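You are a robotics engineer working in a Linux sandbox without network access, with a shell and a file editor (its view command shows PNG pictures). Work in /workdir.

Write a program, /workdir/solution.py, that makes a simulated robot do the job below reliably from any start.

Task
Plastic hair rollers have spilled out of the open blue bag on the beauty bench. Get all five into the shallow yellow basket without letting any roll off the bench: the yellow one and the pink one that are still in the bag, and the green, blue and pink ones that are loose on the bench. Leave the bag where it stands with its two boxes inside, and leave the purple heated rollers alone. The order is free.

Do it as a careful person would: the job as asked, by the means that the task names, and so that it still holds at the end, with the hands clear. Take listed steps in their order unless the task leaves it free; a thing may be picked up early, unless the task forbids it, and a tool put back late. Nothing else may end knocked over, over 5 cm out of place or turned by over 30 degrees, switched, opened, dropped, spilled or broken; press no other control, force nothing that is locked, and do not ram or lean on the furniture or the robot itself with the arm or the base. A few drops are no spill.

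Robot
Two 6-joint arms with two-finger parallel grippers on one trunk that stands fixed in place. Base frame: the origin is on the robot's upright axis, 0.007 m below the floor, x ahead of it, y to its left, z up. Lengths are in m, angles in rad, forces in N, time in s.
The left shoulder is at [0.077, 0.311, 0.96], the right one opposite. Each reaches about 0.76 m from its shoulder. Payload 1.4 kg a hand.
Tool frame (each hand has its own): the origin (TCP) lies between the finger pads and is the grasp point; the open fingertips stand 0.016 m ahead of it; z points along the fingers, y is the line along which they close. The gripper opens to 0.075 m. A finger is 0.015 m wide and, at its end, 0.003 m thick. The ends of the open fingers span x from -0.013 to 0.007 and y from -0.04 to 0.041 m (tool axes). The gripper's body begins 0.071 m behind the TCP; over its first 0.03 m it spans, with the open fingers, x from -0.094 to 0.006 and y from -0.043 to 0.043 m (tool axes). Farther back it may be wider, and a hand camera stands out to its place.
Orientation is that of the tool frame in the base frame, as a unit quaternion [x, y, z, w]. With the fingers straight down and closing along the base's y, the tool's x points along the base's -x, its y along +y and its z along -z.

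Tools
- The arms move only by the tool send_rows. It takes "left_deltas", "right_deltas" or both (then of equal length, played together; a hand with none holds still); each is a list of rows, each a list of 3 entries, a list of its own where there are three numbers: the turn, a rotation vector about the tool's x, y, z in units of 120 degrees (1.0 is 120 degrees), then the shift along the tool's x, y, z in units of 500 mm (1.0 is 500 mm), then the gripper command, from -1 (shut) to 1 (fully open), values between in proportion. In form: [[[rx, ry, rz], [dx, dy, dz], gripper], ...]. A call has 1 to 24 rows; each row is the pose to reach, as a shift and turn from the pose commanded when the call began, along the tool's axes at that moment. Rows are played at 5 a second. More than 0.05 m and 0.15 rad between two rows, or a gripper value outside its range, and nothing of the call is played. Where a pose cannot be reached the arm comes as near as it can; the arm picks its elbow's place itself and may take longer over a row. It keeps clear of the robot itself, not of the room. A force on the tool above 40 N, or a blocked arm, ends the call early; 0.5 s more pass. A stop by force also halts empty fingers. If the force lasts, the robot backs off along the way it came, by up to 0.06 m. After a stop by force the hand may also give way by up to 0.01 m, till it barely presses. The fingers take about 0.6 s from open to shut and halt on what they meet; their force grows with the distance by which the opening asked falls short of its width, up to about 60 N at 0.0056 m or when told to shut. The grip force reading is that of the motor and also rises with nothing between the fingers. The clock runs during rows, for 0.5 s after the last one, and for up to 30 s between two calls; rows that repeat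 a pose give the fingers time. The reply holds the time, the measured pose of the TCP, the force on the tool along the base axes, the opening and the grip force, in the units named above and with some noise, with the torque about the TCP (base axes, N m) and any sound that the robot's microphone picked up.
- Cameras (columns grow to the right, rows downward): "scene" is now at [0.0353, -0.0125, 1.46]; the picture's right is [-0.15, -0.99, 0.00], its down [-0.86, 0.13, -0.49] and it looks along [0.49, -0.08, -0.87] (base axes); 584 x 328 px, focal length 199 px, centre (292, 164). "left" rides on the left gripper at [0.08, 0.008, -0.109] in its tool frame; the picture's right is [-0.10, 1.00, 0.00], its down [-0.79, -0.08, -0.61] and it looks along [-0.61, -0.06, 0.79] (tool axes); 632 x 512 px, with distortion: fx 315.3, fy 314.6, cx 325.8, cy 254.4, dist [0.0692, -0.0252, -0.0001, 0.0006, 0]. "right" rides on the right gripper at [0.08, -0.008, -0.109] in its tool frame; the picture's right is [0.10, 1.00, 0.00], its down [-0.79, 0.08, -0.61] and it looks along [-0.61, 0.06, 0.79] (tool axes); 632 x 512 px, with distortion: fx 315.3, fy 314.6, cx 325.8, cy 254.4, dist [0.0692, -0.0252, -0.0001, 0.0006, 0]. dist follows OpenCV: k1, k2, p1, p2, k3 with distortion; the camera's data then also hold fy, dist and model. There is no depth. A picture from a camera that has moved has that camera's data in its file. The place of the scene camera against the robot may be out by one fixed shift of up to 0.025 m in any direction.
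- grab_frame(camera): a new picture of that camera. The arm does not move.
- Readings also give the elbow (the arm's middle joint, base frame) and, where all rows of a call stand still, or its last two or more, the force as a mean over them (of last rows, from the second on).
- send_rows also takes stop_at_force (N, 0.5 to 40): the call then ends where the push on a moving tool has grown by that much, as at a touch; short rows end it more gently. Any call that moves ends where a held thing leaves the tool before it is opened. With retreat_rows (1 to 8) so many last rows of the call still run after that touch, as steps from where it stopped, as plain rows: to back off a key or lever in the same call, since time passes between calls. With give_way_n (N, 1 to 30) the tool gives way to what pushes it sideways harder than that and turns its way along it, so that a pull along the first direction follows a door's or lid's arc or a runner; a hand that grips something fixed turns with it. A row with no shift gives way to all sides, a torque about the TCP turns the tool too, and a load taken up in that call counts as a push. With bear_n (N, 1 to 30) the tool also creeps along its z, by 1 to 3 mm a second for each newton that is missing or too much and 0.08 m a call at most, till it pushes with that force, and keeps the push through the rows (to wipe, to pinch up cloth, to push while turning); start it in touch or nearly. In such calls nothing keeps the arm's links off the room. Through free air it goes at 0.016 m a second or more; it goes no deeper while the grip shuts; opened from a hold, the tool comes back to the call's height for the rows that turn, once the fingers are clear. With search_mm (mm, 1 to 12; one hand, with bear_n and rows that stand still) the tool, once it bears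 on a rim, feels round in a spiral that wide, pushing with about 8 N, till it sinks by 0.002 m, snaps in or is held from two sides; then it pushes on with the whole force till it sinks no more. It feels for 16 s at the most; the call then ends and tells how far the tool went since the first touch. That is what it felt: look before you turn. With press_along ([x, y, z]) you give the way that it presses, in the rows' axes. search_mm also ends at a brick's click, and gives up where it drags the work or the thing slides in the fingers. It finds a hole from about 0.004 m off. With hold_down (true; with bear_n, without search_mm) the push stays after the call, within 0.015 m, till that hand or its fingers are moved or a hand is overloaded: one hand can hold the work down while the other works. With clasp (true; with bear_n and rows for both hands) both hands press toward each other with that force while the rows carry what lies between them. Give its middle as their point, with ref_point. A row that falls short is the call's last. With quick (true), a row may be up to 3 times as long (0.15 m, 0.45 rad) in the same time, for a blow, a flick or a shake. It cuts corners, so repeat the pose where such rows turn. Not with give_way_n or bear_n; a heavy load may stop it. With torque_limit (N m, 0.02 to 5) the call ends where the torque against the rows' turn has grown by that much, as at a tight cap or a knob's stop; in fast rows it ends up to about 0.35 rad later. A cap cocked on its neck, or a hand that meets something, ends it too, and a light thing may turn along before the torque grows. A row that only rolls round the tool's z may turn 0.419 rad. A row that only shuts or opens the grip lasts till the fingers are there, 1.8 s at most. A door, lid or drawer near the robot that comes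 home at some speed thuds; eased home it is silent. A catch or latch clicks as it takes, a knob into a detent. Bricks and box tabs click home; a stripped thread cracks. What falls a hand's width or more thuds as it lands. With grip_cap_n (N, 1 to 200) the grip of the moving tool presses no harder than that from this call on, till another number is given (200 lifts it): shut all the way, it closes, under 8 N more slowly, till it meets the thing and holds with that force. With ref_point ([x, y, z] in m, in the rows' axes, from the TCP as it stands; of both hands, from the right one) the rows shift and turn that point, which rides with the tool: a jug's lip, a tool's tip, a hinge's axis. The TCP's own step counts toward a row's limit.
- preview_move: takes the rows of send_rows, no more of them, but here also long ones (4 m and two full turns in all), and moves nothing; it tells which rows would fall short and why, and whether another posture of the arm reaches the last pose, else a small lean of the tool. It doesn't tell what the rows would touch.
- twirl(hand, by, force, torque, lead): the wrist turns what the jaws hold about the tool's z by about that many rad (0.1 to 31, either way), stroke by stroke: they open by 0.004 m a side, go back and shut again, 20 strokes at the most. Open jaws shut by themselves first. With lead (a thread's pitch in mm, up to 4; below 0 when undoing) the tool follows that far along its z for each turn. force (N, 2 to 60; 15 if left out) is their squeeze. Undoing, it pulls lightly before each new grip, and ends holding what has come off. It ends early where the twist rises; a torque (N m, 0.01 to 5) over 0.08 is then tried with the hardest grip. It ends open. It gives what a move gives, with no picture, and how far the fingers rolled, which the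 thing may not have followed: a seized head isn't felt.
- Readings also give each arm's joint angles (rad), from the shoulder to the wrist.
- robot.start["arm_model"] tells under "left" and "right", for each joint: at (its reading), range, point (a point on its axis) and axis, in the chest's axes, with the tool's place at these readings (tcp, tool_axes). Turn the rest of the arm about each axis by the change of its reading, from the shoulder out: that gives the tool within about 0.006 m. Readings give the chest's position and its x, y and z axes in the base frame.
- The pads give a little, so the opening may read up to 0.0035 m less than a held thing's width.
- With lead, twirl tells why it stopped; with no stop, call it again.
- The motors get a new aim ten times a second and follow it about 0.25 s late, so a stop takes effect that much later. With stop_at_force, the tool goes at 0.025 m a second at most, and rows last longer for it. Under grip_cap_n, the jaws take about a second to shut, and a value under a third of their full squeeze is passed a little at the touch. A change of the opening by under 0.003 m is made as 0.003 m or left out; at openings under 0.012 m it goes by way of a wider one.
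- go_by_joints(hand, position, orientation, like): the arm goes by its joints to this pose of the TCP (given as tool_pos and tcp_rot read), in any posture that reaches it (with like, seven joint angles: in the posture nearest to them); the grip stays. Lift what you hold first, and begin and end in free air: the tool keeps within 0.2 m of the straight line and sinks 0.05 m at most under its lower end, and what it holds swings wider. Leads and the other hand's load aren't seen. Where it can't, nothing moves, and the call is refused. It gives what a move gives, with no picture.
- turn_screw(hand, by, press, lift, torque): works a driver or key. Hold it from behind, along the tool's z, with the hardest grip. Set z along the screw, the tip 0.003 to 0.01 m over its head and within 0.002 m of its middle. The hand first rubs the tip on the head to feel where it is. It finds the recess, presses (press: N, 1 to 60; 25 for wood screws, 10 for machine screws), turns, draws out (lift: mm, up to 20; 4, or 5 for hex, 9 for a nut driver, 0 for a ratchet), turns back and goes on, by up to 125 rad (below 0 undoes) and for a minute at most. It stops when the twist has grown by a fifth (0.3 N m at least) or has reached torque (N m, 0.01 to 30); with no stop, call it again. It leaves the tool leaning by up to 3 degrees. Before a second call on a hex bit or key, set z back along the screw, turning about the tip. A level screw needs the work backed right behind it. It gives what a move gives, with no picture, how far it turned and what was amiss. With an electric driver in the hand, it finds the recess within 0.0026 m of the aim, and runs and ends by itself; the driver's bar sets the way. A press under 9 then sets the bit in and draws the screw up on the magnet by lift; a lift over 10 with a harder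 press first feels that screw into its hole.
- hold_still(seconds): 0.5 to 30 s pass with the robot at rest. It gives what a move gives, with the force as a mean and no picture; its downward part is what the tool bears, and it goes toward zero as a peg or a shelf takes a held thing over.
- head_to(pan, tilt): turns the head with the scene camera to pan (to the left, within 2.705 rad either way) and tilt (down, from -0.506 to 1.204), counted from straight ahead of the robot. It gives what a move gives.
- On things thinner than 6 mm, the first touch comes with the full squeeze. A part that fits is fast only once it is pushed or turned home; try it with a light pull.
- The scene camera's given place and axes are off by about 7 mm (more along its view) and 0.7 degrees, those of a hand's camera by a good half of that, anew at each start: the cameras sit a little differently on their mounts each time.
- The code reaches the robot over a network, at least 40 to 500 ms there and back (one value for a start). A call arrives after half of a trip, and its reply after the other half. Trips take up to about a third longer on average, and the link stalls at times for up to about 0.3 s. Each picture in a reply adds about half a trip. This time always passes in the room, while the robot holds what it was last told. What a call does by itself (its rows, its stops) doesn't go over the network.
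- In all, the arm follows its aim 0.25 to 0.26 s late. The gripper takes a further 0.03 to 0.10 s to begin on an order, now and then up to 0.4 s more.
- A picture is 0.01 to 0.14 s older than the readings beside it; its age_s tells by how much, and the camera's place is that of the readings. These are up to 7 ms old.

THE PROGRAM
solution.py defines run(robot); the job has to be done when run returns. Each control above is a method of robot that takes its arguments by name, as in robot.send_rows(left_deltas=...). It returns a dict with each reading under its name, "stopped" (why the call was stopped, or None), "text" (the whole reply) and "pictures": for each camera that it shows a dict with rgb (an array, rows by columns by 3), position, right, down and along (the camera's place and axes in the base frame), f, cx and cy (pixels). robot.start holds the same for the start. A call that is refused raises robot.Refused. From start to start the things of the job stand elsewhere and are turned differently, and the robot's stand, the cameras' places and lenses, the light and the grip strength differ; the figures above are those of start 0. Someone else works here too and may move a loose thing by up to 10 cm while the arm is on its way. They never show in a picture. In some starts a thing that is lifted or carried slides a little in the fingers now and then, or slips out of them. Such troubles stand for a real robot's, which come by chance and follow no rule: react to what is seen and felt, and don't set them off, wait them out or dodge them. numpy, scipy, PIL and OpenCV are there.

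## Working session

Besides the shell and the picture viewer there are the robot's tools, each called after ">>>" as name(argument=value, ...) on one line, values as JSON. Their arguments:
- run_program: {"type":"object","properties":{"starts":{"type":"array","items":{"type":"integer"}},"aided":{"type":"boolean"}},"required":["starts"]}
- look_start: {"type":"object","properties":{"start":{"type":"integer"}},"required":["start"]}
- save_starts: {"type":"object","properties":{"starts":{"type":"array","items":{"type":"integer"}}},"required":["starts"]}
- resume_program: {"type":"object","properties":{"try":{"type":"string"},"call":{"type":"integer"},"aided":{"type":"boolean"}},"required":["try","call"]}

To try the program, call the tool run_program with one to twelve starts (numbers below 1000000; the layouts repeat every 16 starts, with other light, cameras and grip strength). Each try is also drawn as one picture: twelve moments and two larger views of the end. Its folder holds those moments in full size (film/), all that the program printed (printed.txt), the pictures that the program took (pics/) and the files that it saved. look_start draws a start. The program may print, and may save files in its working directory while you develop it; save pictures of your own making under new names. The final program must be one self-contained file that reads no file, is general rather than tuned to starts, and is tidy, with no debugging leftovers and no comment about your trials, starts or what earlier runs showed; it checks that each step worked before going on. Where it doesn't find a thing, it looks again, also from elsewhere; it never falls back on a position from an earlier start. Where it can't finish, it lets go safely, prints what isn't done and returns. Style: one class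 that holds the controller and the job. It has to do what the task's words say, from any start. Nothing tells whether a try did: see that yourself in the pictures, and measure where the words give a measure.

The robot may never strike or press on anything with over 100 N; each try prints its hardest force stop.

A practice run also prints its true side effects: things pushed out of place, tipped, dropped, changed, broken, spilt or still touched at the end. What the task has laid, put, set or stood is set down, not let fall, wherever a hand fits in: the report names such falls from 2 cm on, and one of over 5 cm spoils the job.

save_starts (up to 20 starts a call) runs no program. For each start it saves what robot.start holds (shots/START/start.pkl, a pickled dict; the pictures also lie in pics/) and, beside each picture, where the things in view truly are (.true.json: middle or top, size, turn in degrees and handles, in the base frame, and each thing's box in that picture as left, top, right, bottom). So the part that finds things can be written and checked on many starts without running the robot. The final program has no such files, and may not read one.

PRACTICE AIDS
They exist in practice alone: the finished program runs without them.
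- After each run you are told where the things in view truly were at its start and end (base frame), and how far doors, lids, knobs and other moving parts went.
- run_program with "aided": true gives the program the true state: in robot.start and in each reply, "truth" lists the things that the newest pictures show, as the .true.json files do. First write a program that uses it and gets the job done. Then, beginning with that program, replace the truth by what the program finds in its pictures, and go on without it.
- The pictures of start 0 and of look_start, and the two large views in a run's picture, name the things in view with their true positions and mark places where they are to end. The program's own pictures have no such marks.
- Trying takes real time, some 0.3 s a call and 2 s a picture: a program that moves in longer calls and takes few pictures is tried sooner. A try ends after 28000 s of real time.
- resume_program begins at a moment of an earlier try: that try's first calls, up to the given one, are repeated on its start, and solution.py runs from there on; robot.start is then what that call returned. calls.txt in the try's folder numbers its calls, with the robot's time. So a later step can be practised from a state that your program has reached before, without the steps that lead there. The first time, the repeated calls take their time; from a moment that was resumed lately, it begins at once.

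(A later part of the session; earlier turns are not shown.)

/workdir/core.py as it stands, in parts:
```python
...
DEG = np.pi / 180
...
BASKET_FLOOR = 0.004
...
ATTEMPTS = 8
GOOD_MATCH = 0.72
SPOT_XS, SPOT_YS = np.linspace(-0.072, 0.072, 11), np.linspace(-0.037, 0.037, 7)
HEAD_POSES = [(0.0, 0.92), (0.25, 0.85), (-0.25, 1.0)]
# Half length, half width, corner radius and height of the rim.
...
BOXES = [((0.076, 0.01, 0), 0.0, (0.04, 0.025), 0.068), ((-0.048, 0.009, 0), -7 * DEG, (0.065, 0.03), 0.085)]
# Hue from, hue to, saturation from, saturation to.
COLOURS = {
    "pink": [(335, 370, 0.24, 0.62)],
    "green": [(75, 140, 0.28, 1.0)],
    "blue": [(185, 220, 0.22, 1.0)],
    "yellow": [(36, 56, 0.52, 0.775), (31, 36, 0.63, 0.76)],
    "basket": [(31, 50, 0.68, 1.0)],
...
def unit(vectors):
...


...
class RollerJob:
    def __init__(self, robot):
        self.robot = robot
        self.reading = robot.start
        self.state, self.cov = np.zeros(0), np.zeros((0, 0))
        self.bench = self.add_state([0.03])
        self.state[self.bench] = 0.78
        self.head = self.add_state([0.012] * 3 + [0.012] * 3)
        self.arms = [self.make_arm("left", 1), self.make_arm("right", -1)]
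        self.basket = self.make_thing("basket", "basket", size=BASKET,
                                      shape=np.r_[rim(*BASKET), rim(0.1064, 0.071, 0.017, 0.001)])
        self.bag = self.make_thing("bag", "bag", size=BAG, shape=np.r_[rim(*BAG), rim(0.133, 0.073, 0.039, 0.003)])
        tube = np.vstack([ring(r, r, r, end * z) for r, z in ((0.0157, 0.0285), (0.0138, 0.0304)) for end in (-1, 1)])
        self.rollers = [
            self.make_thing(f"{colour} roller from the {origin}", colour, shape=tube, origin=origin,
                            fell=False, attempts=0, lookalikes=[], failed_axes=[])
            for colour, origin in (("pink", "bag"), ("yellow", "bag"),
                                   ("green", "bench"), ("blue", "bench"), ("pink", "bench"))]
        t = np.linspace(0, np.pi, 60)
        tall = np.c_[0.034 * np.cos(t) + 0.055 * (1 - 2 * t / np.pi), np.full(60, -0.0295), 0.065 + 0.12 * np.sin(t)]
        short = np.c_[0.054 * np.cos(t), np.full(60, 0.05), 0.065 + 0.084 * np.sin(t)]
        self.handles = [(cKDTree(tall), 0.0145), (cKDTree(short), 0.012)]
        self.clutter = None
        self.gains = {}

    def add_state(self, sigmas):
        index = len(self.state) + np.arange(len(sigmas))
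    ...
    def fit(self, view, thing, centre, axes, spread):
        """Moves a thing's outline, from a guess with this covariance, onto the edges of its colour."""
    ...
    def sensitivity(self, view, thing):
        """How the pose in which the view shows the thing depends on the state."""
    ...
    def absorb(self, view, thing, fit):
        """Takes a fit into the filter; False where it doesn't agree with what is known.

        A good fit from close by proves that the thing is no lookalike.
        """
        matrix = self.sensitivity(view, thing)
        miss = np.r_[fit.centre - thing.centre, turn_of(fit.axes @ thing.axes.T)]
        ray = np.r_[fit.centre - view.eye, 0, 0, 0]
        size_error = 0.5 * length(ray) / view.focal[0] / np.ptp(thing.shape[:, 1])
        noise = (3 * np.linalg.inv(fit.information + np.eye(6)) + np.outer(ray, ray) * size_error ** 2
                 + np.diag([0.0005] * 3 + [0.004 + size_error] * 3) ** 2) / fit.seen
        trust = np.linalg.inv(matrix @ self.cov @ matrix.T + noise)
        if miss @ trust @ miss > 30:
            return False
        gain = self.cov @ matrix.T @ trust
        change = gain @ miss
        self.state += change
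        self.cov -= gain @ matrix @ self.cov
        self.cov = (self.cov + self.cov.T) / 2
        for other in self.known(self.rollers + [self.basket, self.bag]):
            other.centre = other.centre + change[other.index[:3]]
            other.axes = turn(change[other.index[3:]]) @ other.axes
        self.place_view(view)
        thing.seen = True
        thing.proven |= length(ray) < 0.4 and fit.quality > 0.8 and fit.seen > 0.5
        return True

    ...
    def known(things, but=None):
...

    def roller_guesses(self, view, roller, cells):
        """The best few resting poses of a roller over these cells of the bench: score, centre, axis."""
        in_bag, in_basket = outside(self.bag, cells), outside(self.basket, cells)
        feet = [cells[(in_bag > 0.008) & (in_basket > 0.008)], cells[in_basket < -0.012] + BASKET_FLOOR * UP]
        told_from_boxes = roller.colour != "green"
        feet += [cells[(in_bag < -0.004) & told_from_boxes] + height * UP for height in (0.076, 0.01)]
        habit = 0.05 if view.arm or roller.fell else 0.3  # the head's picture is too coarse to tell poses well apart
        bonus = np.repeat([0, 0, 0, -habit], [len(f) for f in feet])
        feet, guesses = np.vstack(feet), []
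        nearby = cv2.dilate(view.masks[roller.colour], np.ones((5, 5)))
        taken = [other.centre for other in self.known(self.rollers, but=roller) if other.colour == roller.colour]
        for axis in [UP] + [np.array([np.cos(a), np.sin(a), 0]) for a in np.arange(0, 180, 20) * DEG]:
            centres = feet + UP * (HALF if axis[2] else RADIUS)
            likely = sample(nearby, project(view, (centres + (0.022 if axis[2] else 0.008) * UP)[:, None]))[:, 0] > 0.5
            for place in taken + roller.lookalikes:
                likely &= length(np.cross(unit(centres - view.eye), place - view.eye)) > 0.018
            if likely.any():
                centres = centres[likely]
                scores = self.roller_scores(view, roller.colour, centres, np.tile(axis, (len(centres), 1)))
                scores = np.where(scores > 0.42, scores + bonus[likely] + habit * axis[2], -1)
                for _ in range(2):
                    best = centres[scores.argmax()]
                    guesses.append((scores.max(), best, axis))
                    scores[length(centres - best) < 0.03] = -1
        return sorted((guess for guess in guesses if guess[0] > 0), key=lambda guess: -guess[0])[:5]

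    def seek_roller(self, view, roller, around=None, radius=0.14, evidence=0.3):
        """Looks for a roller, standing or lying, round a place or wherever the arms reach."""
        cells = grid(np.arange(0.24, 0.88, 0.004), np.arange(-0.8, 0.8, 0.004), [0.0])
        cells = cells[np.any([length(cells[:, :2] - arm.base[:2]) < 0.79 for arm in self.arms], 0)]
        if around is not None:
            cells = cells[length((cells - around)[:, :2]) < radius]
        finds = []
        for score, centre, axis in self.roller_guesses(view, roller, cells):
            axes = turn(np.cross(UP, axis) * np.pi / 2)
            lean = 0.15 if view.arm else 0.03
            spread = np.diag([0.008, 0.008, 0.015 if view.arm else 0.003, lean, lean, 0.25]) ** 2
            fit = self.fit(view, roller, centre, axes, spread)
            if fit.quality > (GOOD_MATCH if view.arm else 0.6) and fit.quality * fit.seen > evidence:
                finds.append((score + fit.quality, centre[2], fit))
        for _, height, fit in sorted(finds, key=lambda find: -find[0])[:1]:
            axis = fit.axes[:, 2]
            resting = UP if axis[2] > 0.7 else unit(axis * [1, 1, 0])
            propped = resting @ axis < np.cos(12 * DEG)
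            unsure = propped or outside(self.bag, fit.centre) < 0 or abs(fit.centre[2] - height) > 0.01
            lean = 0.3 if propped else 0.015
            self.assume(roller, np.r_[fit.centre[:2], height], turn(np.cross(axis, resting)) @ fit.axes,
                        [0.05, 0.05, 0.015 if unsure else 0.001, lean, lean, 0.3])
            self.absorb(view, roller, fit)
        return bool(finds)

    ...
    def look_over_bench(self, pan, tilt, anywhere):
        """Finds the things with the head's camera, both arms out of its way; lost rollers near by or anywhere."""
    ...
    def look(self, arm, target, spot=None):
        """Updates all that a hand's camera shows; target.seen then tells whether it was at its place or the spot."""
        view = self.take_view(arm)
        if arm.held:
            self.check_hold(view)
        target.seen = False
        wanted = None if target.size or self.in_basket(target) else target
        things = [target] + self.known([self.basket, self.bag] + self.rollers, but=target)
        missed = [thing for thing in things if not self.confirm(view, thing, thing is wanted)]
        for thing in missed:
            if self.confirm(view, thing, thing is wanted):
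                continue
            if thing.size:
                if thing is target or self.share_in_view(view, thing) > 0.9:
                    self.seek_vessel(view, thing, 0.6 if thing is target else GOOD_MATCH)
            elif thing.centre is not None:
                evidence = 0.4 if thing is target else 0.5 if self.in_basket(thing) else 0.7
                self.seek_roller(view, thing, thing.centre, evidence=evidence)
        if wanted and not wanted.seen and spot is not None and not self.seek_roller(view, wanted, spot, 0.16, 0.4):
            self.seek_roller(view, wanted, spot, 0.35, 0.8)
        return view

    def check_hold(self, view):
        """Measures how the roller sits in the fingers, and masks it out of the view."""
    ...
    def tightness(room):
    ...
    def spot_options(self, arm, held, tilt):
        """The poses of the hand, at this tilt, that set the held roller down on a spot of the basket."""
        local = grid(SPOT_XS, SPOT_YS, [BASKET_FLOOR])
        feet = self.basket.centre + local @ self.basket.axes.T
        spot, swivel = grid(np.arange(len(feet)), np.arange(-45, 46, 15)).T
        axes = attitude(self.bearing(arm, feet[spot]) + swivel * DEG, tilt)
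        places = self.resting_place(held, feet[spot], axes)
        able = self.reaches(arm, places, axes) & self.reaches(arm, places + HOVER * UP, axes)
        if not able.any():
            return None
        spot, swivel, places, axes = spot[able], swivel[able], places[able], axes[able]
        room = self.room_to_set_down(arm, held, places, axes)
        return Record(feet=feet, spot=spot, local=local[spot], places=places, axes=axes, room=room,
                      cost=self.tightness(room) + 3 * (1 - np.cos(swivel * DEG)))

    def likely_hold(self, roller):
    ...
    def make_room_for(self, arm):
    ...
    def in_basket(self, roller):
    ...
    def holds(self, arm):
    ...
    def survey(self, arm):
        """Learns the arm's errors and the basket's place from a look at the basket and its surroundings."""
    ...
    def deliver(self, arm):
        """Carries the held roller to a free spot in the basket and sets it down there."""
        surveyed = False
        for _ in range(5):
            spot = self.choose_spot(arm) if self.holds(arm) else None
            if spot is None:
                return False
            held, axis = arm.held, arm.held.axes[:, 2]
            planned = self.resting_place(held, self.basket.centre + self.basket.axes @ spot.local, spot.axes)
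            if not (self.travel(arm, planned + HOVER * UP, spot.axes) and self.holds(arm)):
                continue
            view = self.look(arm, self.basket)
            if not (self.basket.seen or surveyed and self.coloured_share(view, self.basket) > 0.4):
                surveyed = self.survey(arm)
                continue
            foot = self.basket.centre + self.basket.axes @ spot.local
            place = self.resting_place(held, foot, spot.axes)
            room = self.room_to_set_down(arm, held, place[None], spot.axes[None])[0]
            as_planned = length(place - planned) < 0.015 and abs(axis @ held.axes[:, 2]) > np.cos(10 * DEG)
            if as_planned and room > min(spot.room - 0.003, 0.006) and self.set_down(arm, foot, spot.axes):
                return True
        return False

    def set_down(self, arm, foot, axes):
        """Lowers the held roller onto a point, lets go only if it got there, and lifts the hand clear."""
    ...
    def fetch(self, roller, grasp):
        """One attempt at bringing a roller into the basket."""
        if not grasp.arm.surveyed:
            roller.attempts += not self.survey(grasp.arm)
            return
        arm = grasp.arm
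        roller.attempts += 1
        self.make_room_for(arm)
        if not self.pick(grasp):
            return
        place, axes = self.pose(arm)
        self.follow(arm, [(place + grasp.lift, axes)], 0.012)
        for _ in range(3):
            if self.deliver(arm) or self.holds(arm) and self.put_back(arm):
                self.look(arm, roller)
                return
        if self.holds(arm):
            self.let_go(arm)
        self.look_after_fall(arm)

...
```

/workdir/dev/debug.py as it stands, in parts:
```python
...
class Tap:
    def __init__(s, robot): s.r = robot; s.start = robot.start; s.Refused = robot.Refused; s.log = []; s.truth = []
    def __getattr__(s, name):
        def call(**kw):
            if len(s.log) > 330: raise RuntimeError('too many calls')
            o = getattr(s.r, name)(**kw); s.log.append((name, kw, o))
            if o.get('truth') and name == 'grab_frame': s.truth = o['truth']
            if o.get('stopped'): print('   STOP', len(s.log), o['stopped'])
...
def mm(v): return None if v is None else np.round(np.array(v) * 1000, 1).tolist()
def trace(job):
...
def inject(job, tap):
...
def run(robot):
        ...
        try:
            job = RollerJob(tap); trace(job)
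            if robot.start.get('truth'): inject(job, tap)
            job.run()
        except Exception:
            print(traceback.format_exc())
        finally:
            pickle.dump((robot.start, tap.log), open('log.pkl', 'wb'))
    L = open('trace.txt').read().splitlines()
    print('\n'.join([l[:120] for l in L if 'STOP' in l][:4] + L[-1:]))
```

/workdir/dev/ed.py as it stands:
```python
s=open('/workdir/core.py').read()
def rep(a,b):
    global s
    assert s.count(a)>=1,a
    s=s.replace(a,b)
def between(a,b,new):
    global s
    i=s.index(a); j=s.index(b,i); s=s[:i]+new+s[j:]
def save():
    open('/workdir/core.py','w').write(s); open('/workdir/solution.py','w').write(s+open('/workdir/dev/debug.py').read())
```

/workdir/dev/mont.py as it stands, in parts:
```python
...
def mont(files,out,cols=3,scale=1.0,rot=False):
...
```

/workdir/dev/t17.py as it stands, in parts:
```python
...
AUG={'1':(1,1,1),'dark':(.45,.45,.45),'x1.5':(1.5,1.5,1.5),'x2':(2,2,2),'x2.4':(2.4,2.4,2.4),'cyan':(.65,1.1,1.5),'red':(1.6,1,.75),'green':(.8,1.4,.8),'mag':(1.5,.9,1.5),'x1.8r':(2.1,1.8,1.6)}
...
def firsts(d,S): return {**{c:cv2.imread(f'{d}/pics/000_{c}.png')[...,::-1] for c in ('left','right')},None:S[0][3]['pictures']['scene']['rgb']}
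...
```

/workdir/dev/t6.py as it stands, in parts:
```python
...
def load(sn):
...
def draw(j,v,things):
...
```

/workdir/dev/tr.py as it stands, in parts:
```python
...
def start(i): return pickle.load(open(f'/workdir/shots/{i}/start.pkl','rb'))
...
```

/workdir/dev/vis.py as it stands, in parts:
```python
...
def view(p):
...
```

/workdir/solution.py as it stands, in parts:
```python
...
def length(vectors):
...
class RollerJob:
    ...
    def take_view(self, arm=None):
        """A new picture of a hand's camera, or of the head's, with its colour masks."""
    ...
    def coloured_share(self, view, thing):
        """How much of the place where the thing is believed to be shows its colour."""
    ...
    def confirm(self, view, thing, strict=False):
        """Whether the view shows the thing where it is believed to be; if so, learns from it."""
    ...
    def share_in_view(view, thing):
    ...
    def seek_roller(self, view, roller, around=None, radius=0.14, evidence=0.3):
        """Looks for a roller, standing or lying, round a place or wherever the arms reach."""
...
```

View /workdir/runs/023_start635/film.png

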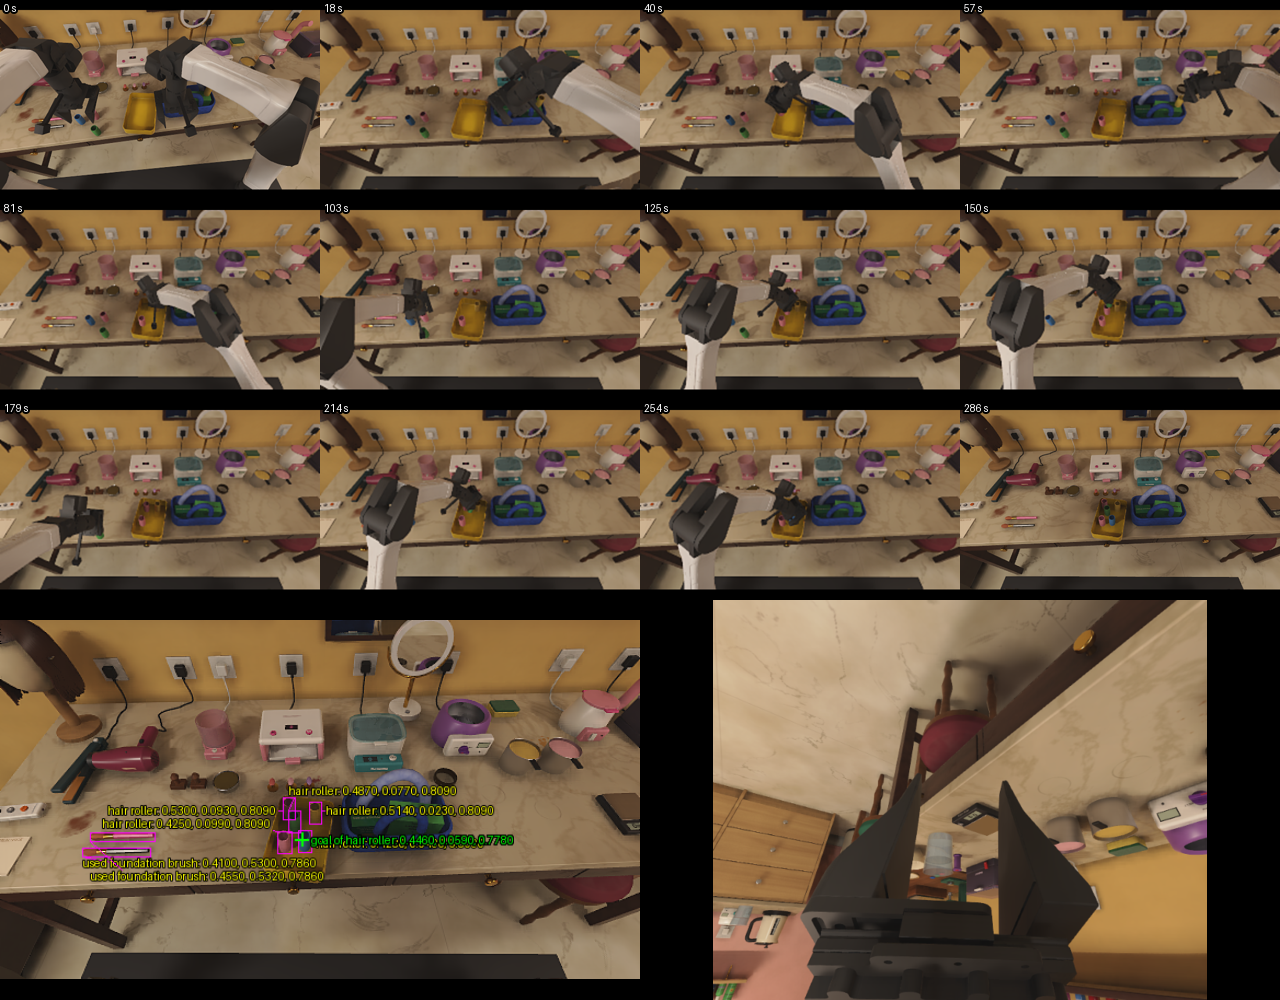

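```bash
cd /workdir && python3 dev/snap.py runs/023_start635/solution.py 'runs/023_*' | grep runs/ | tr '\n' ';'; cat > dev/t19.py <<'E'
import sys; sys.path.insert(0,'dev')
from t6 import *
ims=[]
for sn in pickle.load(open('runs/023_start635/snaps.pkl','rb')):
    if sn[0] in (23,25):
        j,arm=load(sn); v=j.take_view(arm); ims.append(draw(j,v,j.rollers)[:380])
        r=j.rollers[0]; print(sn[0],length(r.centre-v.eye),j.share_in_view(v,r),j.coloured_share(v,r),j.confirm(v,r))
        if sn[0]==25:
            for t in j.rollers[1:]+[j.bag]: j.confirm(v,t)
            print(j.seek_roller(v,r,r.centre,evidence=0.5),r.centre)
mont(ims,'/tmp/a.png',2,1)
E
python3 dev/t19.py; grep -c seek_roller runs/023_*/trace.txt runs/013_*/trace.txt runs/007_*/trace.txt | tr '\n' ' '
```

```text
runs/023_start606 93 93 24;runs/023_start614 103 103 25;runs/023_start691 96 96 24;runs/023_start694 99 99 24;runs/023_start728 91 91 24;runs/023_start90015 94 94 26;23 0.17663951614788428 1.0 0.83698434 True
25 0.5278428528148229 1.0 0.4138831 False
True [0.4354872  0.24866735 0.03891104]
runs/023_start606/trace.txt:0 runs/023_start614/trace.txt:0 runs/023_start635/trace.txt:3 runs/023_start644/trace.txt:2 runs/023_start691/trace.txt:0 runs/023_start694/trace.txt:0 runs/023_start706/trace.txt:0 runs/023_start726/trace.txt:0 runs/023_start728/trace.txt:0 runs/023_start90015/trace.txt:0 runs/013_start234589/trace.txt:0 runs/013_start300/trace.txt:0 runs/013_start90015/trace.txt:8 runs/007_start101/trace.txt:0 runs/007_start102/trace.txt:0 runs/007_start104/trace.txt:0 runs/007_start105/trace.txt:0 runs/007_start106/trace.txt:0 runs/007_start107/trace.txt:0 runs/007_start108/trace.txt:0 runs/007_start109/trace.txt:0 runs/007_start110/trace.txt:0 runs/007_start111/trace.txt:0 runs/007_start112/trace.txt:0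 runs/007_start98/trace.txt:0 
```

View /tmp/a.png

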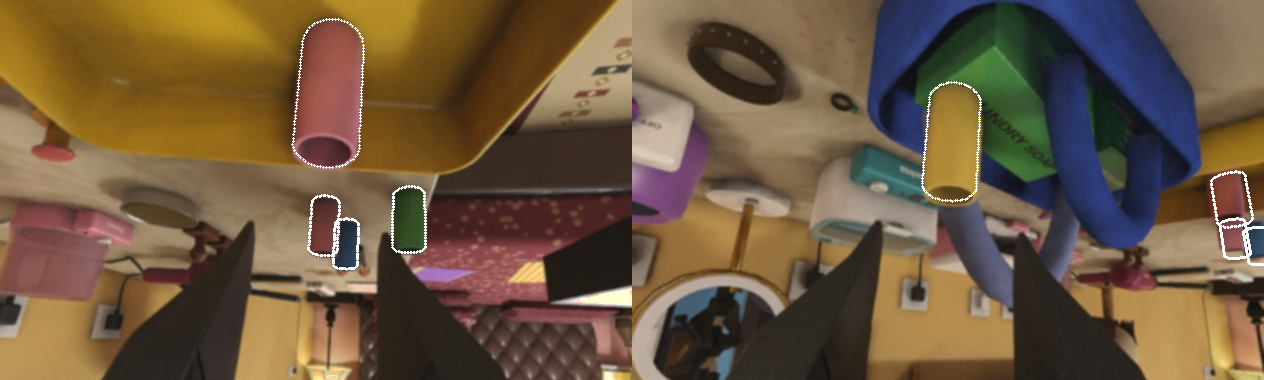

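```bash
cd /workdir && grep seek_roller runs/023_start644/trace.txt -B1 -A1 | cut -c1-150; python3 - <<'E'
import sys; sys.path.insert(0,'/workdir/dev')
from ed import *
rep('''GOOD_MATCH = 0.72
''','''GOOD_MATCH = 0.72
CLOSE_BY = 0.4
''')
rep('length(ray) < 0.4 and','length(ray) < CLOSE_BY and')
rep('''    def roller_guesses(self, view, roller, cells):''','''    def unclaimed(self, view, roller, centres):
        """Which places are in line neither with the other roller of this colour nor with a known lookalike."""
        twins = [other.centre for other in self.known(self.rollers, but=roller) if other.colour == roller.colour]
        return np.all([length(np.cross(unit(centres - view.eye), place - view.eye)) > 0.018
                       for place in twins + roller.lookalikes], 0)

    def roller_guesses(self, view, roller, cells):''')
rep('''        taken = [other.centre for other in self.known(self.rollers, but=roller) if other.colour == roller.colour]
''','')
rep('''            for place in taken + roller.lookalikes:
                likely &= length(np.cross(unit(centres - view.eye), place - view.eye)) > 0.018
''','''            likely &= self.unclaimed(view, roller, centres)
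''')
rep('''            if fit.quality > (GOOD_MATCH if view.arm else 0.6) and fit.quality * fit.seen > evidence:
''','''            good = fit.quality > (GOOD_MATCH if view.arm else 0.6) and fit.quality * fit.seen > evidence
            if good and self.unclaimed(view, roller, fit.centre):
''')
rep('''            elif thing.centre is not None:
''','''            elif thing.centre is not None and (thing is target or length(thing.centre - view.eye) < CLOSE_BY):
''')
rep('''        self.gains = {}
''','''        self.gains = {}
        self.blocked_spots = []
''')
rep('''        return Record(feet=feet, spot=spot, local=local[spot], places=places, axes=axes, room=room,
                      cost=self.tightness(room) + 3 * (1 - np.cos(swivel * DEG)))
''','''        blocked = sum(length(local[spot] - other) < 0.04 for other in self.blocked_spots)
        return Record(feet=feet, spot=spot, local=local[spot], places=places, axes=axes, room=room,
                      cost=self.tightness(room) + 3 * (1 - np.cos(swivel * DEG)) + 15 * blocked)
''')
rep('''            if as_planned and room > min(spot.room - 0.003, 0.006) and self.set_down(arm, foot, spot.axes):
                return True
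''','''            if as_planned and room > min(spot.room - 0.003, 0.006):
                if self.set_down(arm, foot, spot.axes):
                    return True
                if self.holds(arm):
                    self.blocked_spots.append(spot.local)
                    surveyed = self.survey(arm)
''')
rep('''        roller.attempts += 1
        self.make_room_for(arm)
''','''        roller.attempts += 1
        self.blocked_spots.clear()
        self.make_room_for(arm)
''')
save()
E
python3 dev/t19.py; cat > dev/t20.py <<'E'
# pink range variants: fit quality on pinks in / out of the basket
import sys; sys.path.insert(0,'dev')
from t17 import *
M=core
V={'now':[(335,370,.24,.62)],'a':[(335,370,.24,.62),(358,374,.36,.66)],'b':[(335,370,.24,.62),(355,377,.38,.70)],'c':[(335,370,.24,.62),(355,370,.38,.72)]}
def go(d):
    S=pickle.load(open(d+'/snaps.pkl','rb')); F=firsts(d,S); out=[]
    for sn in S[1:26]:
        for k,r in V.items():
            M.COLOURS['pink']=r
            j,arm=load(M,sn,F[sn[1]],norm=False); v=j.take_view(arm)
            if arm and arm.held: j.check_hold(v)
            for t in j.known(j.rollers):
                if t.colour=='pink' and j.share_in_view(v,t)>0.8:
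                    m=j.sensitivity(v,t); f=j.fit(v,t,t.centre,t.axes,4*m@j.cov@m.T+np.diag([0.003]*3+[0.02]*3)**2)
                    out.append((k,bool(arm),bool(j.in_basket(t)),f.quality,f.seen))
    return out
if __name__=='__main__':
    R=sum(Pool(2).map(go,[d for d in sorted(glob.glob('runs/007_*')+glob.glob('runs/023_*')) if '635' not in d]),[])
    for hand in (True,False):
      for inb in (True,False):
        for k in V:
            q=np.array([x[3] for x in R if x[:3]==(k,hand,inb) and x[4]>0.3]); print(hand,inb,k,len(q),np.percentile(q,[2,10,25,50]).round(2),(q>0.55).mean().round(3),(q>0.72).mean().round(3))
E
python3 dev/t20.py
```

```text
[43 t98.8 cpu0.0] follow True [[347, 180, 266], [408, 222, 109], [408, 222, 109]] miss [0.4, -1.9, 0.4] F [-0.8, -0.7, 2.4] w 0.0633
[44 t98.8 cpu0.1] seek_roller True pink roller from the b [418.0, 33.9, 33.9] az1.00
[44 t98.8 cpu0.3] look left True green roller from the  [421.0, 191.8, 30.0] az1.00 | green:1.00 basket:0.74 yellow:0.58 blue:0.98 pink:0.82 bench 0.7
--
[52 t114.5 cpu0.0] check_hold None [9.9, -0.2, 9.3] axis [0.   0.01 1.  ]
[52 t114.5 cpu0.1] seek_roller True pink roller from the b [416.0, 57.3, 34.2] az1.00
[52 t114.5 cpu0.2] look left True basket [485.0, 78.8, -0.2] az1.00 | basket:0.84 yellow:0.98 pink:0.85 pink:0.90 bench 0.7750
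23 0.17663951614788428 1.0 0.83698434 True
25 0.5278428528148229 1.0 0.4138831 False
False [0.41385798 0.09616722 0.03384237]
True True now 209 [0.46 0.59 0.71 0.89] 0.947 0.737
True True a 208 [0.6  0.69 0.8  0.93] 0.981 0.87
True True b 208 [0.59 0.75 0.88 0.95] 0.986 0.918
True True c 209 [0.38 0.6  0.72 0.89] 0.957 0.746
True False now 258 [0.54 0.76 0.89 0.98] 0.977 0.915
True False a 258 [0.52 0.8  0.92 0.98] 0.977 0.93
True False b 258 [0.51 0.79 0.92 0.98] 0.973 0.926
True False c 258 [0.54 0.76 0.89 0.98] 0.977 0.915
False True now 40 [0.73 0.8  0.88 0.91] 1.0 0.975
False True a 40 [0.66 0.81 0.86 0.92] 1.0 0.95
False True b 40 [0.65 0.8  0.85 0.9 ] 1.0 0.925
False True c 40 [0.73 0.8  0.88 0.91] 1.0 0.975Traceback (most recent call last):
  File "/workdir/dev/t20.py", line 23, in <module>
    q=np.array([x[3] for x in R if x[:3]==(k,hand,inb) and x[4]>0.3]); print(hand,inb,k,len(q),np.percentile(q,[2,10,25,50]).round(2),(q>0.55).mean().round(3),(q>0.72).mean().round(3))
                                                                                               ~~~~~~~~~~~~~^^^^^^^^^^^^^^^^
    return _quantile_unchecked(
        a, q, axis, out, overwrite_input, method, keepdims, weights)
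    return _ureduce(a,
                    func=_quantile_ureduce_func,
    ...<5 lines>...
                    overwrite_input=overwrite_input,
                    method=method)
    r = func(a, **kwargs)
    result = _quantile(arr,
                       quantiles=q,
    ...<2 lines>...
                       out=out,
                       weights=wgt)
    slices_having_nans = np.isnan(arr[-1, ...])
                                  ~~~^^^^^^^^^
IndexError: index -1 is out of bounds for axis 0 with size 0
```

```bash
cd /workdir && python3 - <<'E'
import sys; sys.path.insert(0,'/workdir/dev')
from ed import *
rep('''# Hue from, hue to, saturation from, saturation to.
''','''# Hue from, hue to, saturation from, saturation to; a second range is the colour in the basket's yellow glow.
''')
rep('''    "pink": [(335, 370, 0.24, 0.62)],''','''    "pink": [(335, 370, 0.24, 0.62), (355, 376, 0.38, 0.68)],''')
save()
E
cat > dev/t21.py <<'E'
# every logged look again: false relocations; first look under augmentations
import sys; sys.path.insert(0,'dev')
from t17 import *
M=core
def go(d):
    S=pickle.load(open(d+'/snaps.pkl','rb')); F=firsts(d,S); out=[]
    ref,_=load(M,S[1],F[S[1][1]],norm=False)
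    for a in sys.argv[1:]:
        j,_=load(M,S[0],F[None],AUG[a],norm=a!='1'); j.look_over_bench(*M.HEAD_POSES[0],False)
        e=[None if x.centre is None else -1 if y.centre is None else round(1000*M.length(x.centre-y.centre)) for x,y in zip(j.rollers+[j.basket,j.bag],ref.rollers+[ref.basket,ref.bag])]
        if None in e or max(e)>9: out.append((a,'first',e))
        for sn in S[2:26]:
            if not sn[1] or ('635' in d and sn[0]>25): continue
            j,arm=load(M,sn,F[sn[1]],AUG[a],norm=a!='1'); T=j.known(j.rollers+[j.basket,j.bag]); before=[t.centre for t in T]
            j.look(arm,j.basket)
            for t,b in zip(T,before):
                if M.length(t.centre-b)>0.011: out.append((a,sn[0],t.name[:6],np.round((t.centre-b)*1000).tolist()))
    return d[5:],out
if __name__=='__main__':
    for d,o in Pool(2).imap(go,sorted(glob.glob('runs/007_*')+glob.glob('runs/023_*')+glob.glob('runs/013_start[23]*'))):
        if o: print(d,o,flush=True)
E
time python3 dev/t21.py 1 x2
```

```text
007_start102 [('1', 8, 'yellow', [-8.0, 4.0, 8.0])]
007_start105 [('1', 8, 'yellow', [-11.0, 6.0, 6.0]), ('x2', 8, 'yellow', [-10.0, 5.0, 5.0])]
007_start109 [('1', 80, 'bag', [0.0, -19.0, -0.0]), ('x2', 80, 'bag', [-1.0, -21.0, 0.0])]
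007_start110 [('1', 8, 'yellow', [-10.0, 7.0, 8.0]), ('1', 24, 'yellow', [-6.0, 5.0, 9.0]), ('x2', 8, 'yellow', [-10.0, 7.0, 7.0]), ('x2', 24, 'yellow', [-6.0, 5.0, 8.0])]
007_start111 [('1', 24, 'yellow', [-7.0, 5.0, 8.0]), ('x2', 24, 'yellow', [-7.0, 5.0, 7.0])]
007_start112 [('1', 21, 'yellow', [-5.0, 6.0, 10.0]), ('x2', 21, 'yellow', [-5.0, 6.0, 10.0])]
013_start234589 [('x2', 8, 'pink r', [10.0, -3.0, -4.0])]
013_start300 [('1', 8, 'yellow', [-6.0, 7.0, 8.0]), ('x2', 'first', [1, 106, 1, 1, 2, 1, 1]), ('x2', 8, 'yellow', [-5.0, 7.0, 8.0])]
023_start614 [('x2', 'first', [None, 5, 3, 3, 2, 2, 2]), ('x2', 8, 'yellow', [-7.0, 5.0, 7.0])]
023_start635 [('1', 25, 'yellow', [-6.0, 4.0, 9.0]), ('x2', 25, 'yellow', [-6.0, 4.0, 8.0])]
023_start644 [('1', 8, 'yellow', [-9.0, 4.0, 6.0]), ('1', 52, 'pink r', [-2.0, 24.0, 0.0]), ('x2', 52, 'pink r', [-1.0, 23.0, 0.0])]
023_start691 [('1', 24, 'yellow', [-7.0, 5.0, 7.0]), ('x2', 'first', [None, 7, 0, 0, 1, 0, 0])]
023_start694 [('x2', 24, 'yellow', [-12.0, -4.0, 1.0]), ('x2', 24, 'green ', [-12.0, -4.0, 0.0]), ('x2', 24, 'blue r', [-12.0, -4.0, 0.0]), ('x2', 24, 'pink r', [-12.0, -4.0, -0.0]), ('x2', 24, 'basket', [-12.0, -4.0, 0.0]), ('x2', 24, 'bag', [-12.0, -4.0, 0.0])]
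023_start726 [('x2', 'first', [21, None, 1, 1, 1, 1, 1])]
023_start728 [('1', 26, 'yellow', [-6.0, 6.0, 8.0])]
023_start90015 [('1', 24, 'yellow', [-7.0, 5.0, 10.0]), ('x2', 24, 'yellow', [-7.0, 6.0, 9.0])]
real	3m39.396s
user	6m42.781s
sys	0m10.485s
```

```bash
cd /workdir && python3 - <<'E'
s=open('dev/debug.py').read()
s=s.replace("o = getattr(s.r, name)(**kw); s.log.append","o = s.spoil(getattr(s.r, name)(**kw)); s.log.append")
s=s.replace("    def __getattr__(s, name):","""    modes = None
    def spoil(s, o):
        if not s.modes or not o.get('pictures'): return o
        o = dict(o); o['pictures'] = dict(o['pictures'])
        for c, p in o['pictures'].items():
            m = s.modes[c]; im = p['rgb'].astype(np.float32)
            if m == 'bright': im *= 1.9
            if m == 'dark': im = im * 0.45 + np.random.normal(0, 2, im.shape)
            if m == 'cyan': im *= (0.65, 1.1, 1.5)
            if m == 'red': im *= (1.55, 1, 0.72)
            if m == 'blur': im = cv2.GaussianBlur(im, (0, 0), 1.2 if c == 'scene' else 2.0)
            if m == 'grain': im += np.random.normal(0, 10, im.shape)
            o['pictures'][c] = dict(p, rgb=im.clip(0, 255).round().astype(np.uint8))
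        return o
    def __getattr__(s, name):""")
s=s.replace("""            job = RollerJob(tap); trace(job)
            if robot.start.get('truth'): inject(job, tap)
""","""            if robot.start.get('truth'):
                ms = ['bright', 'dark', 'cyan', 'blur', 'red', 'grain']
                yaw = [t for t in robot.start['truth'] if t['name'] == 'peg basket'][0]
                yaw = [v for k, v in yaw.items() if k.startswith(('turn', 'yaw'))][0]
                k = int(np.argmin(np.abs(np.array([-178, 16, 2, -93, -173, -9]) - yaw)))
                tap.modes = dict(scene=ms[k], right=ms[(k + 2) % 6], left=ms[(k + 3) % 6]); tap.start = tap.spoil(tap.start); print('STOP-not modes', tap.modes)
            job = RollerJob(tap); trace(job)
            if robot.start.get('truth') and k in (2, 4):
                cs = job.choose_spot; rs = job.room_to_set_down; todo = [1]
                def cs2(arm):
                    sp = cs(arm); job.room_to_set_down = rs
                    if todo and arm.name == 'left':
                        todo.clear(); r = job.rollers[0]; sp.local = np.r_[((r.centre - job.basket.centre) @ job.basket.axes)[:2] + 0.006, BASKET_FLOOR]; print('FAULT block', mm(sp.local))
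                        job.room_to_set_down = lambda *a: np.array([0.02])
                    return sp
                job.choose_spot = cs2
""")
open('dev/debug.py','w').write(s)
E
cat core.py dev/debug.py > solution.py; python3 -c "
import solution,json;print(json.load(open('shots/601/pics/000_scene.true.json'))[:2] if isinstance(json.load(open('shots/601/pics/000_scene.true.json')),list) else str(json.load(open('shots/601/pics/000_scene.true.json')))[:400])
import pickle
for s in (0,3,5): print([t for t in pickle.load(open(f'runs/008_start{s}/log.pkl','rb'))[0]['truth'] if t['name']=='peg basket'][0])"
```

```text
{'time_s': 0.0, 'things': [{'name': 'hair roller', 'centre': [0.484, 0.271, 0.816], 'size': [0.032, 0.032, 0.06], 'yaw': -116.0, 'tilt': 0, 'foot_top_z': [0.786, 0.846], 'box': [244, 158, 254, 173]}, {'name': 'peg basket', 'top': [0.578, 0.057, 0.789], 'size': [0.19, 0.12], 'yaw': 173.0}, {'name': 'hair roller', 'centre': [0.651, 0.331, 0.816], 'size': [0.032, 0.032, 0.06], 'yaw': 124.0, 'tilt': 0
{'name': 'peg basket', 'top': [0.577, -0.03, 0.79], 'size': [0.19, 0.12], 'yaw': -178.0}
{'name': 'peg basket', 'top': [0.432, 0.05, 0.777], 'size': [0.19, 0.12], 'yaw': -93.0}
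{'name': 'peg basket', 'top': [0.573, 0.04, 0.787], 'size': [0.19, 0.12], 'yaw': -9.0}
```

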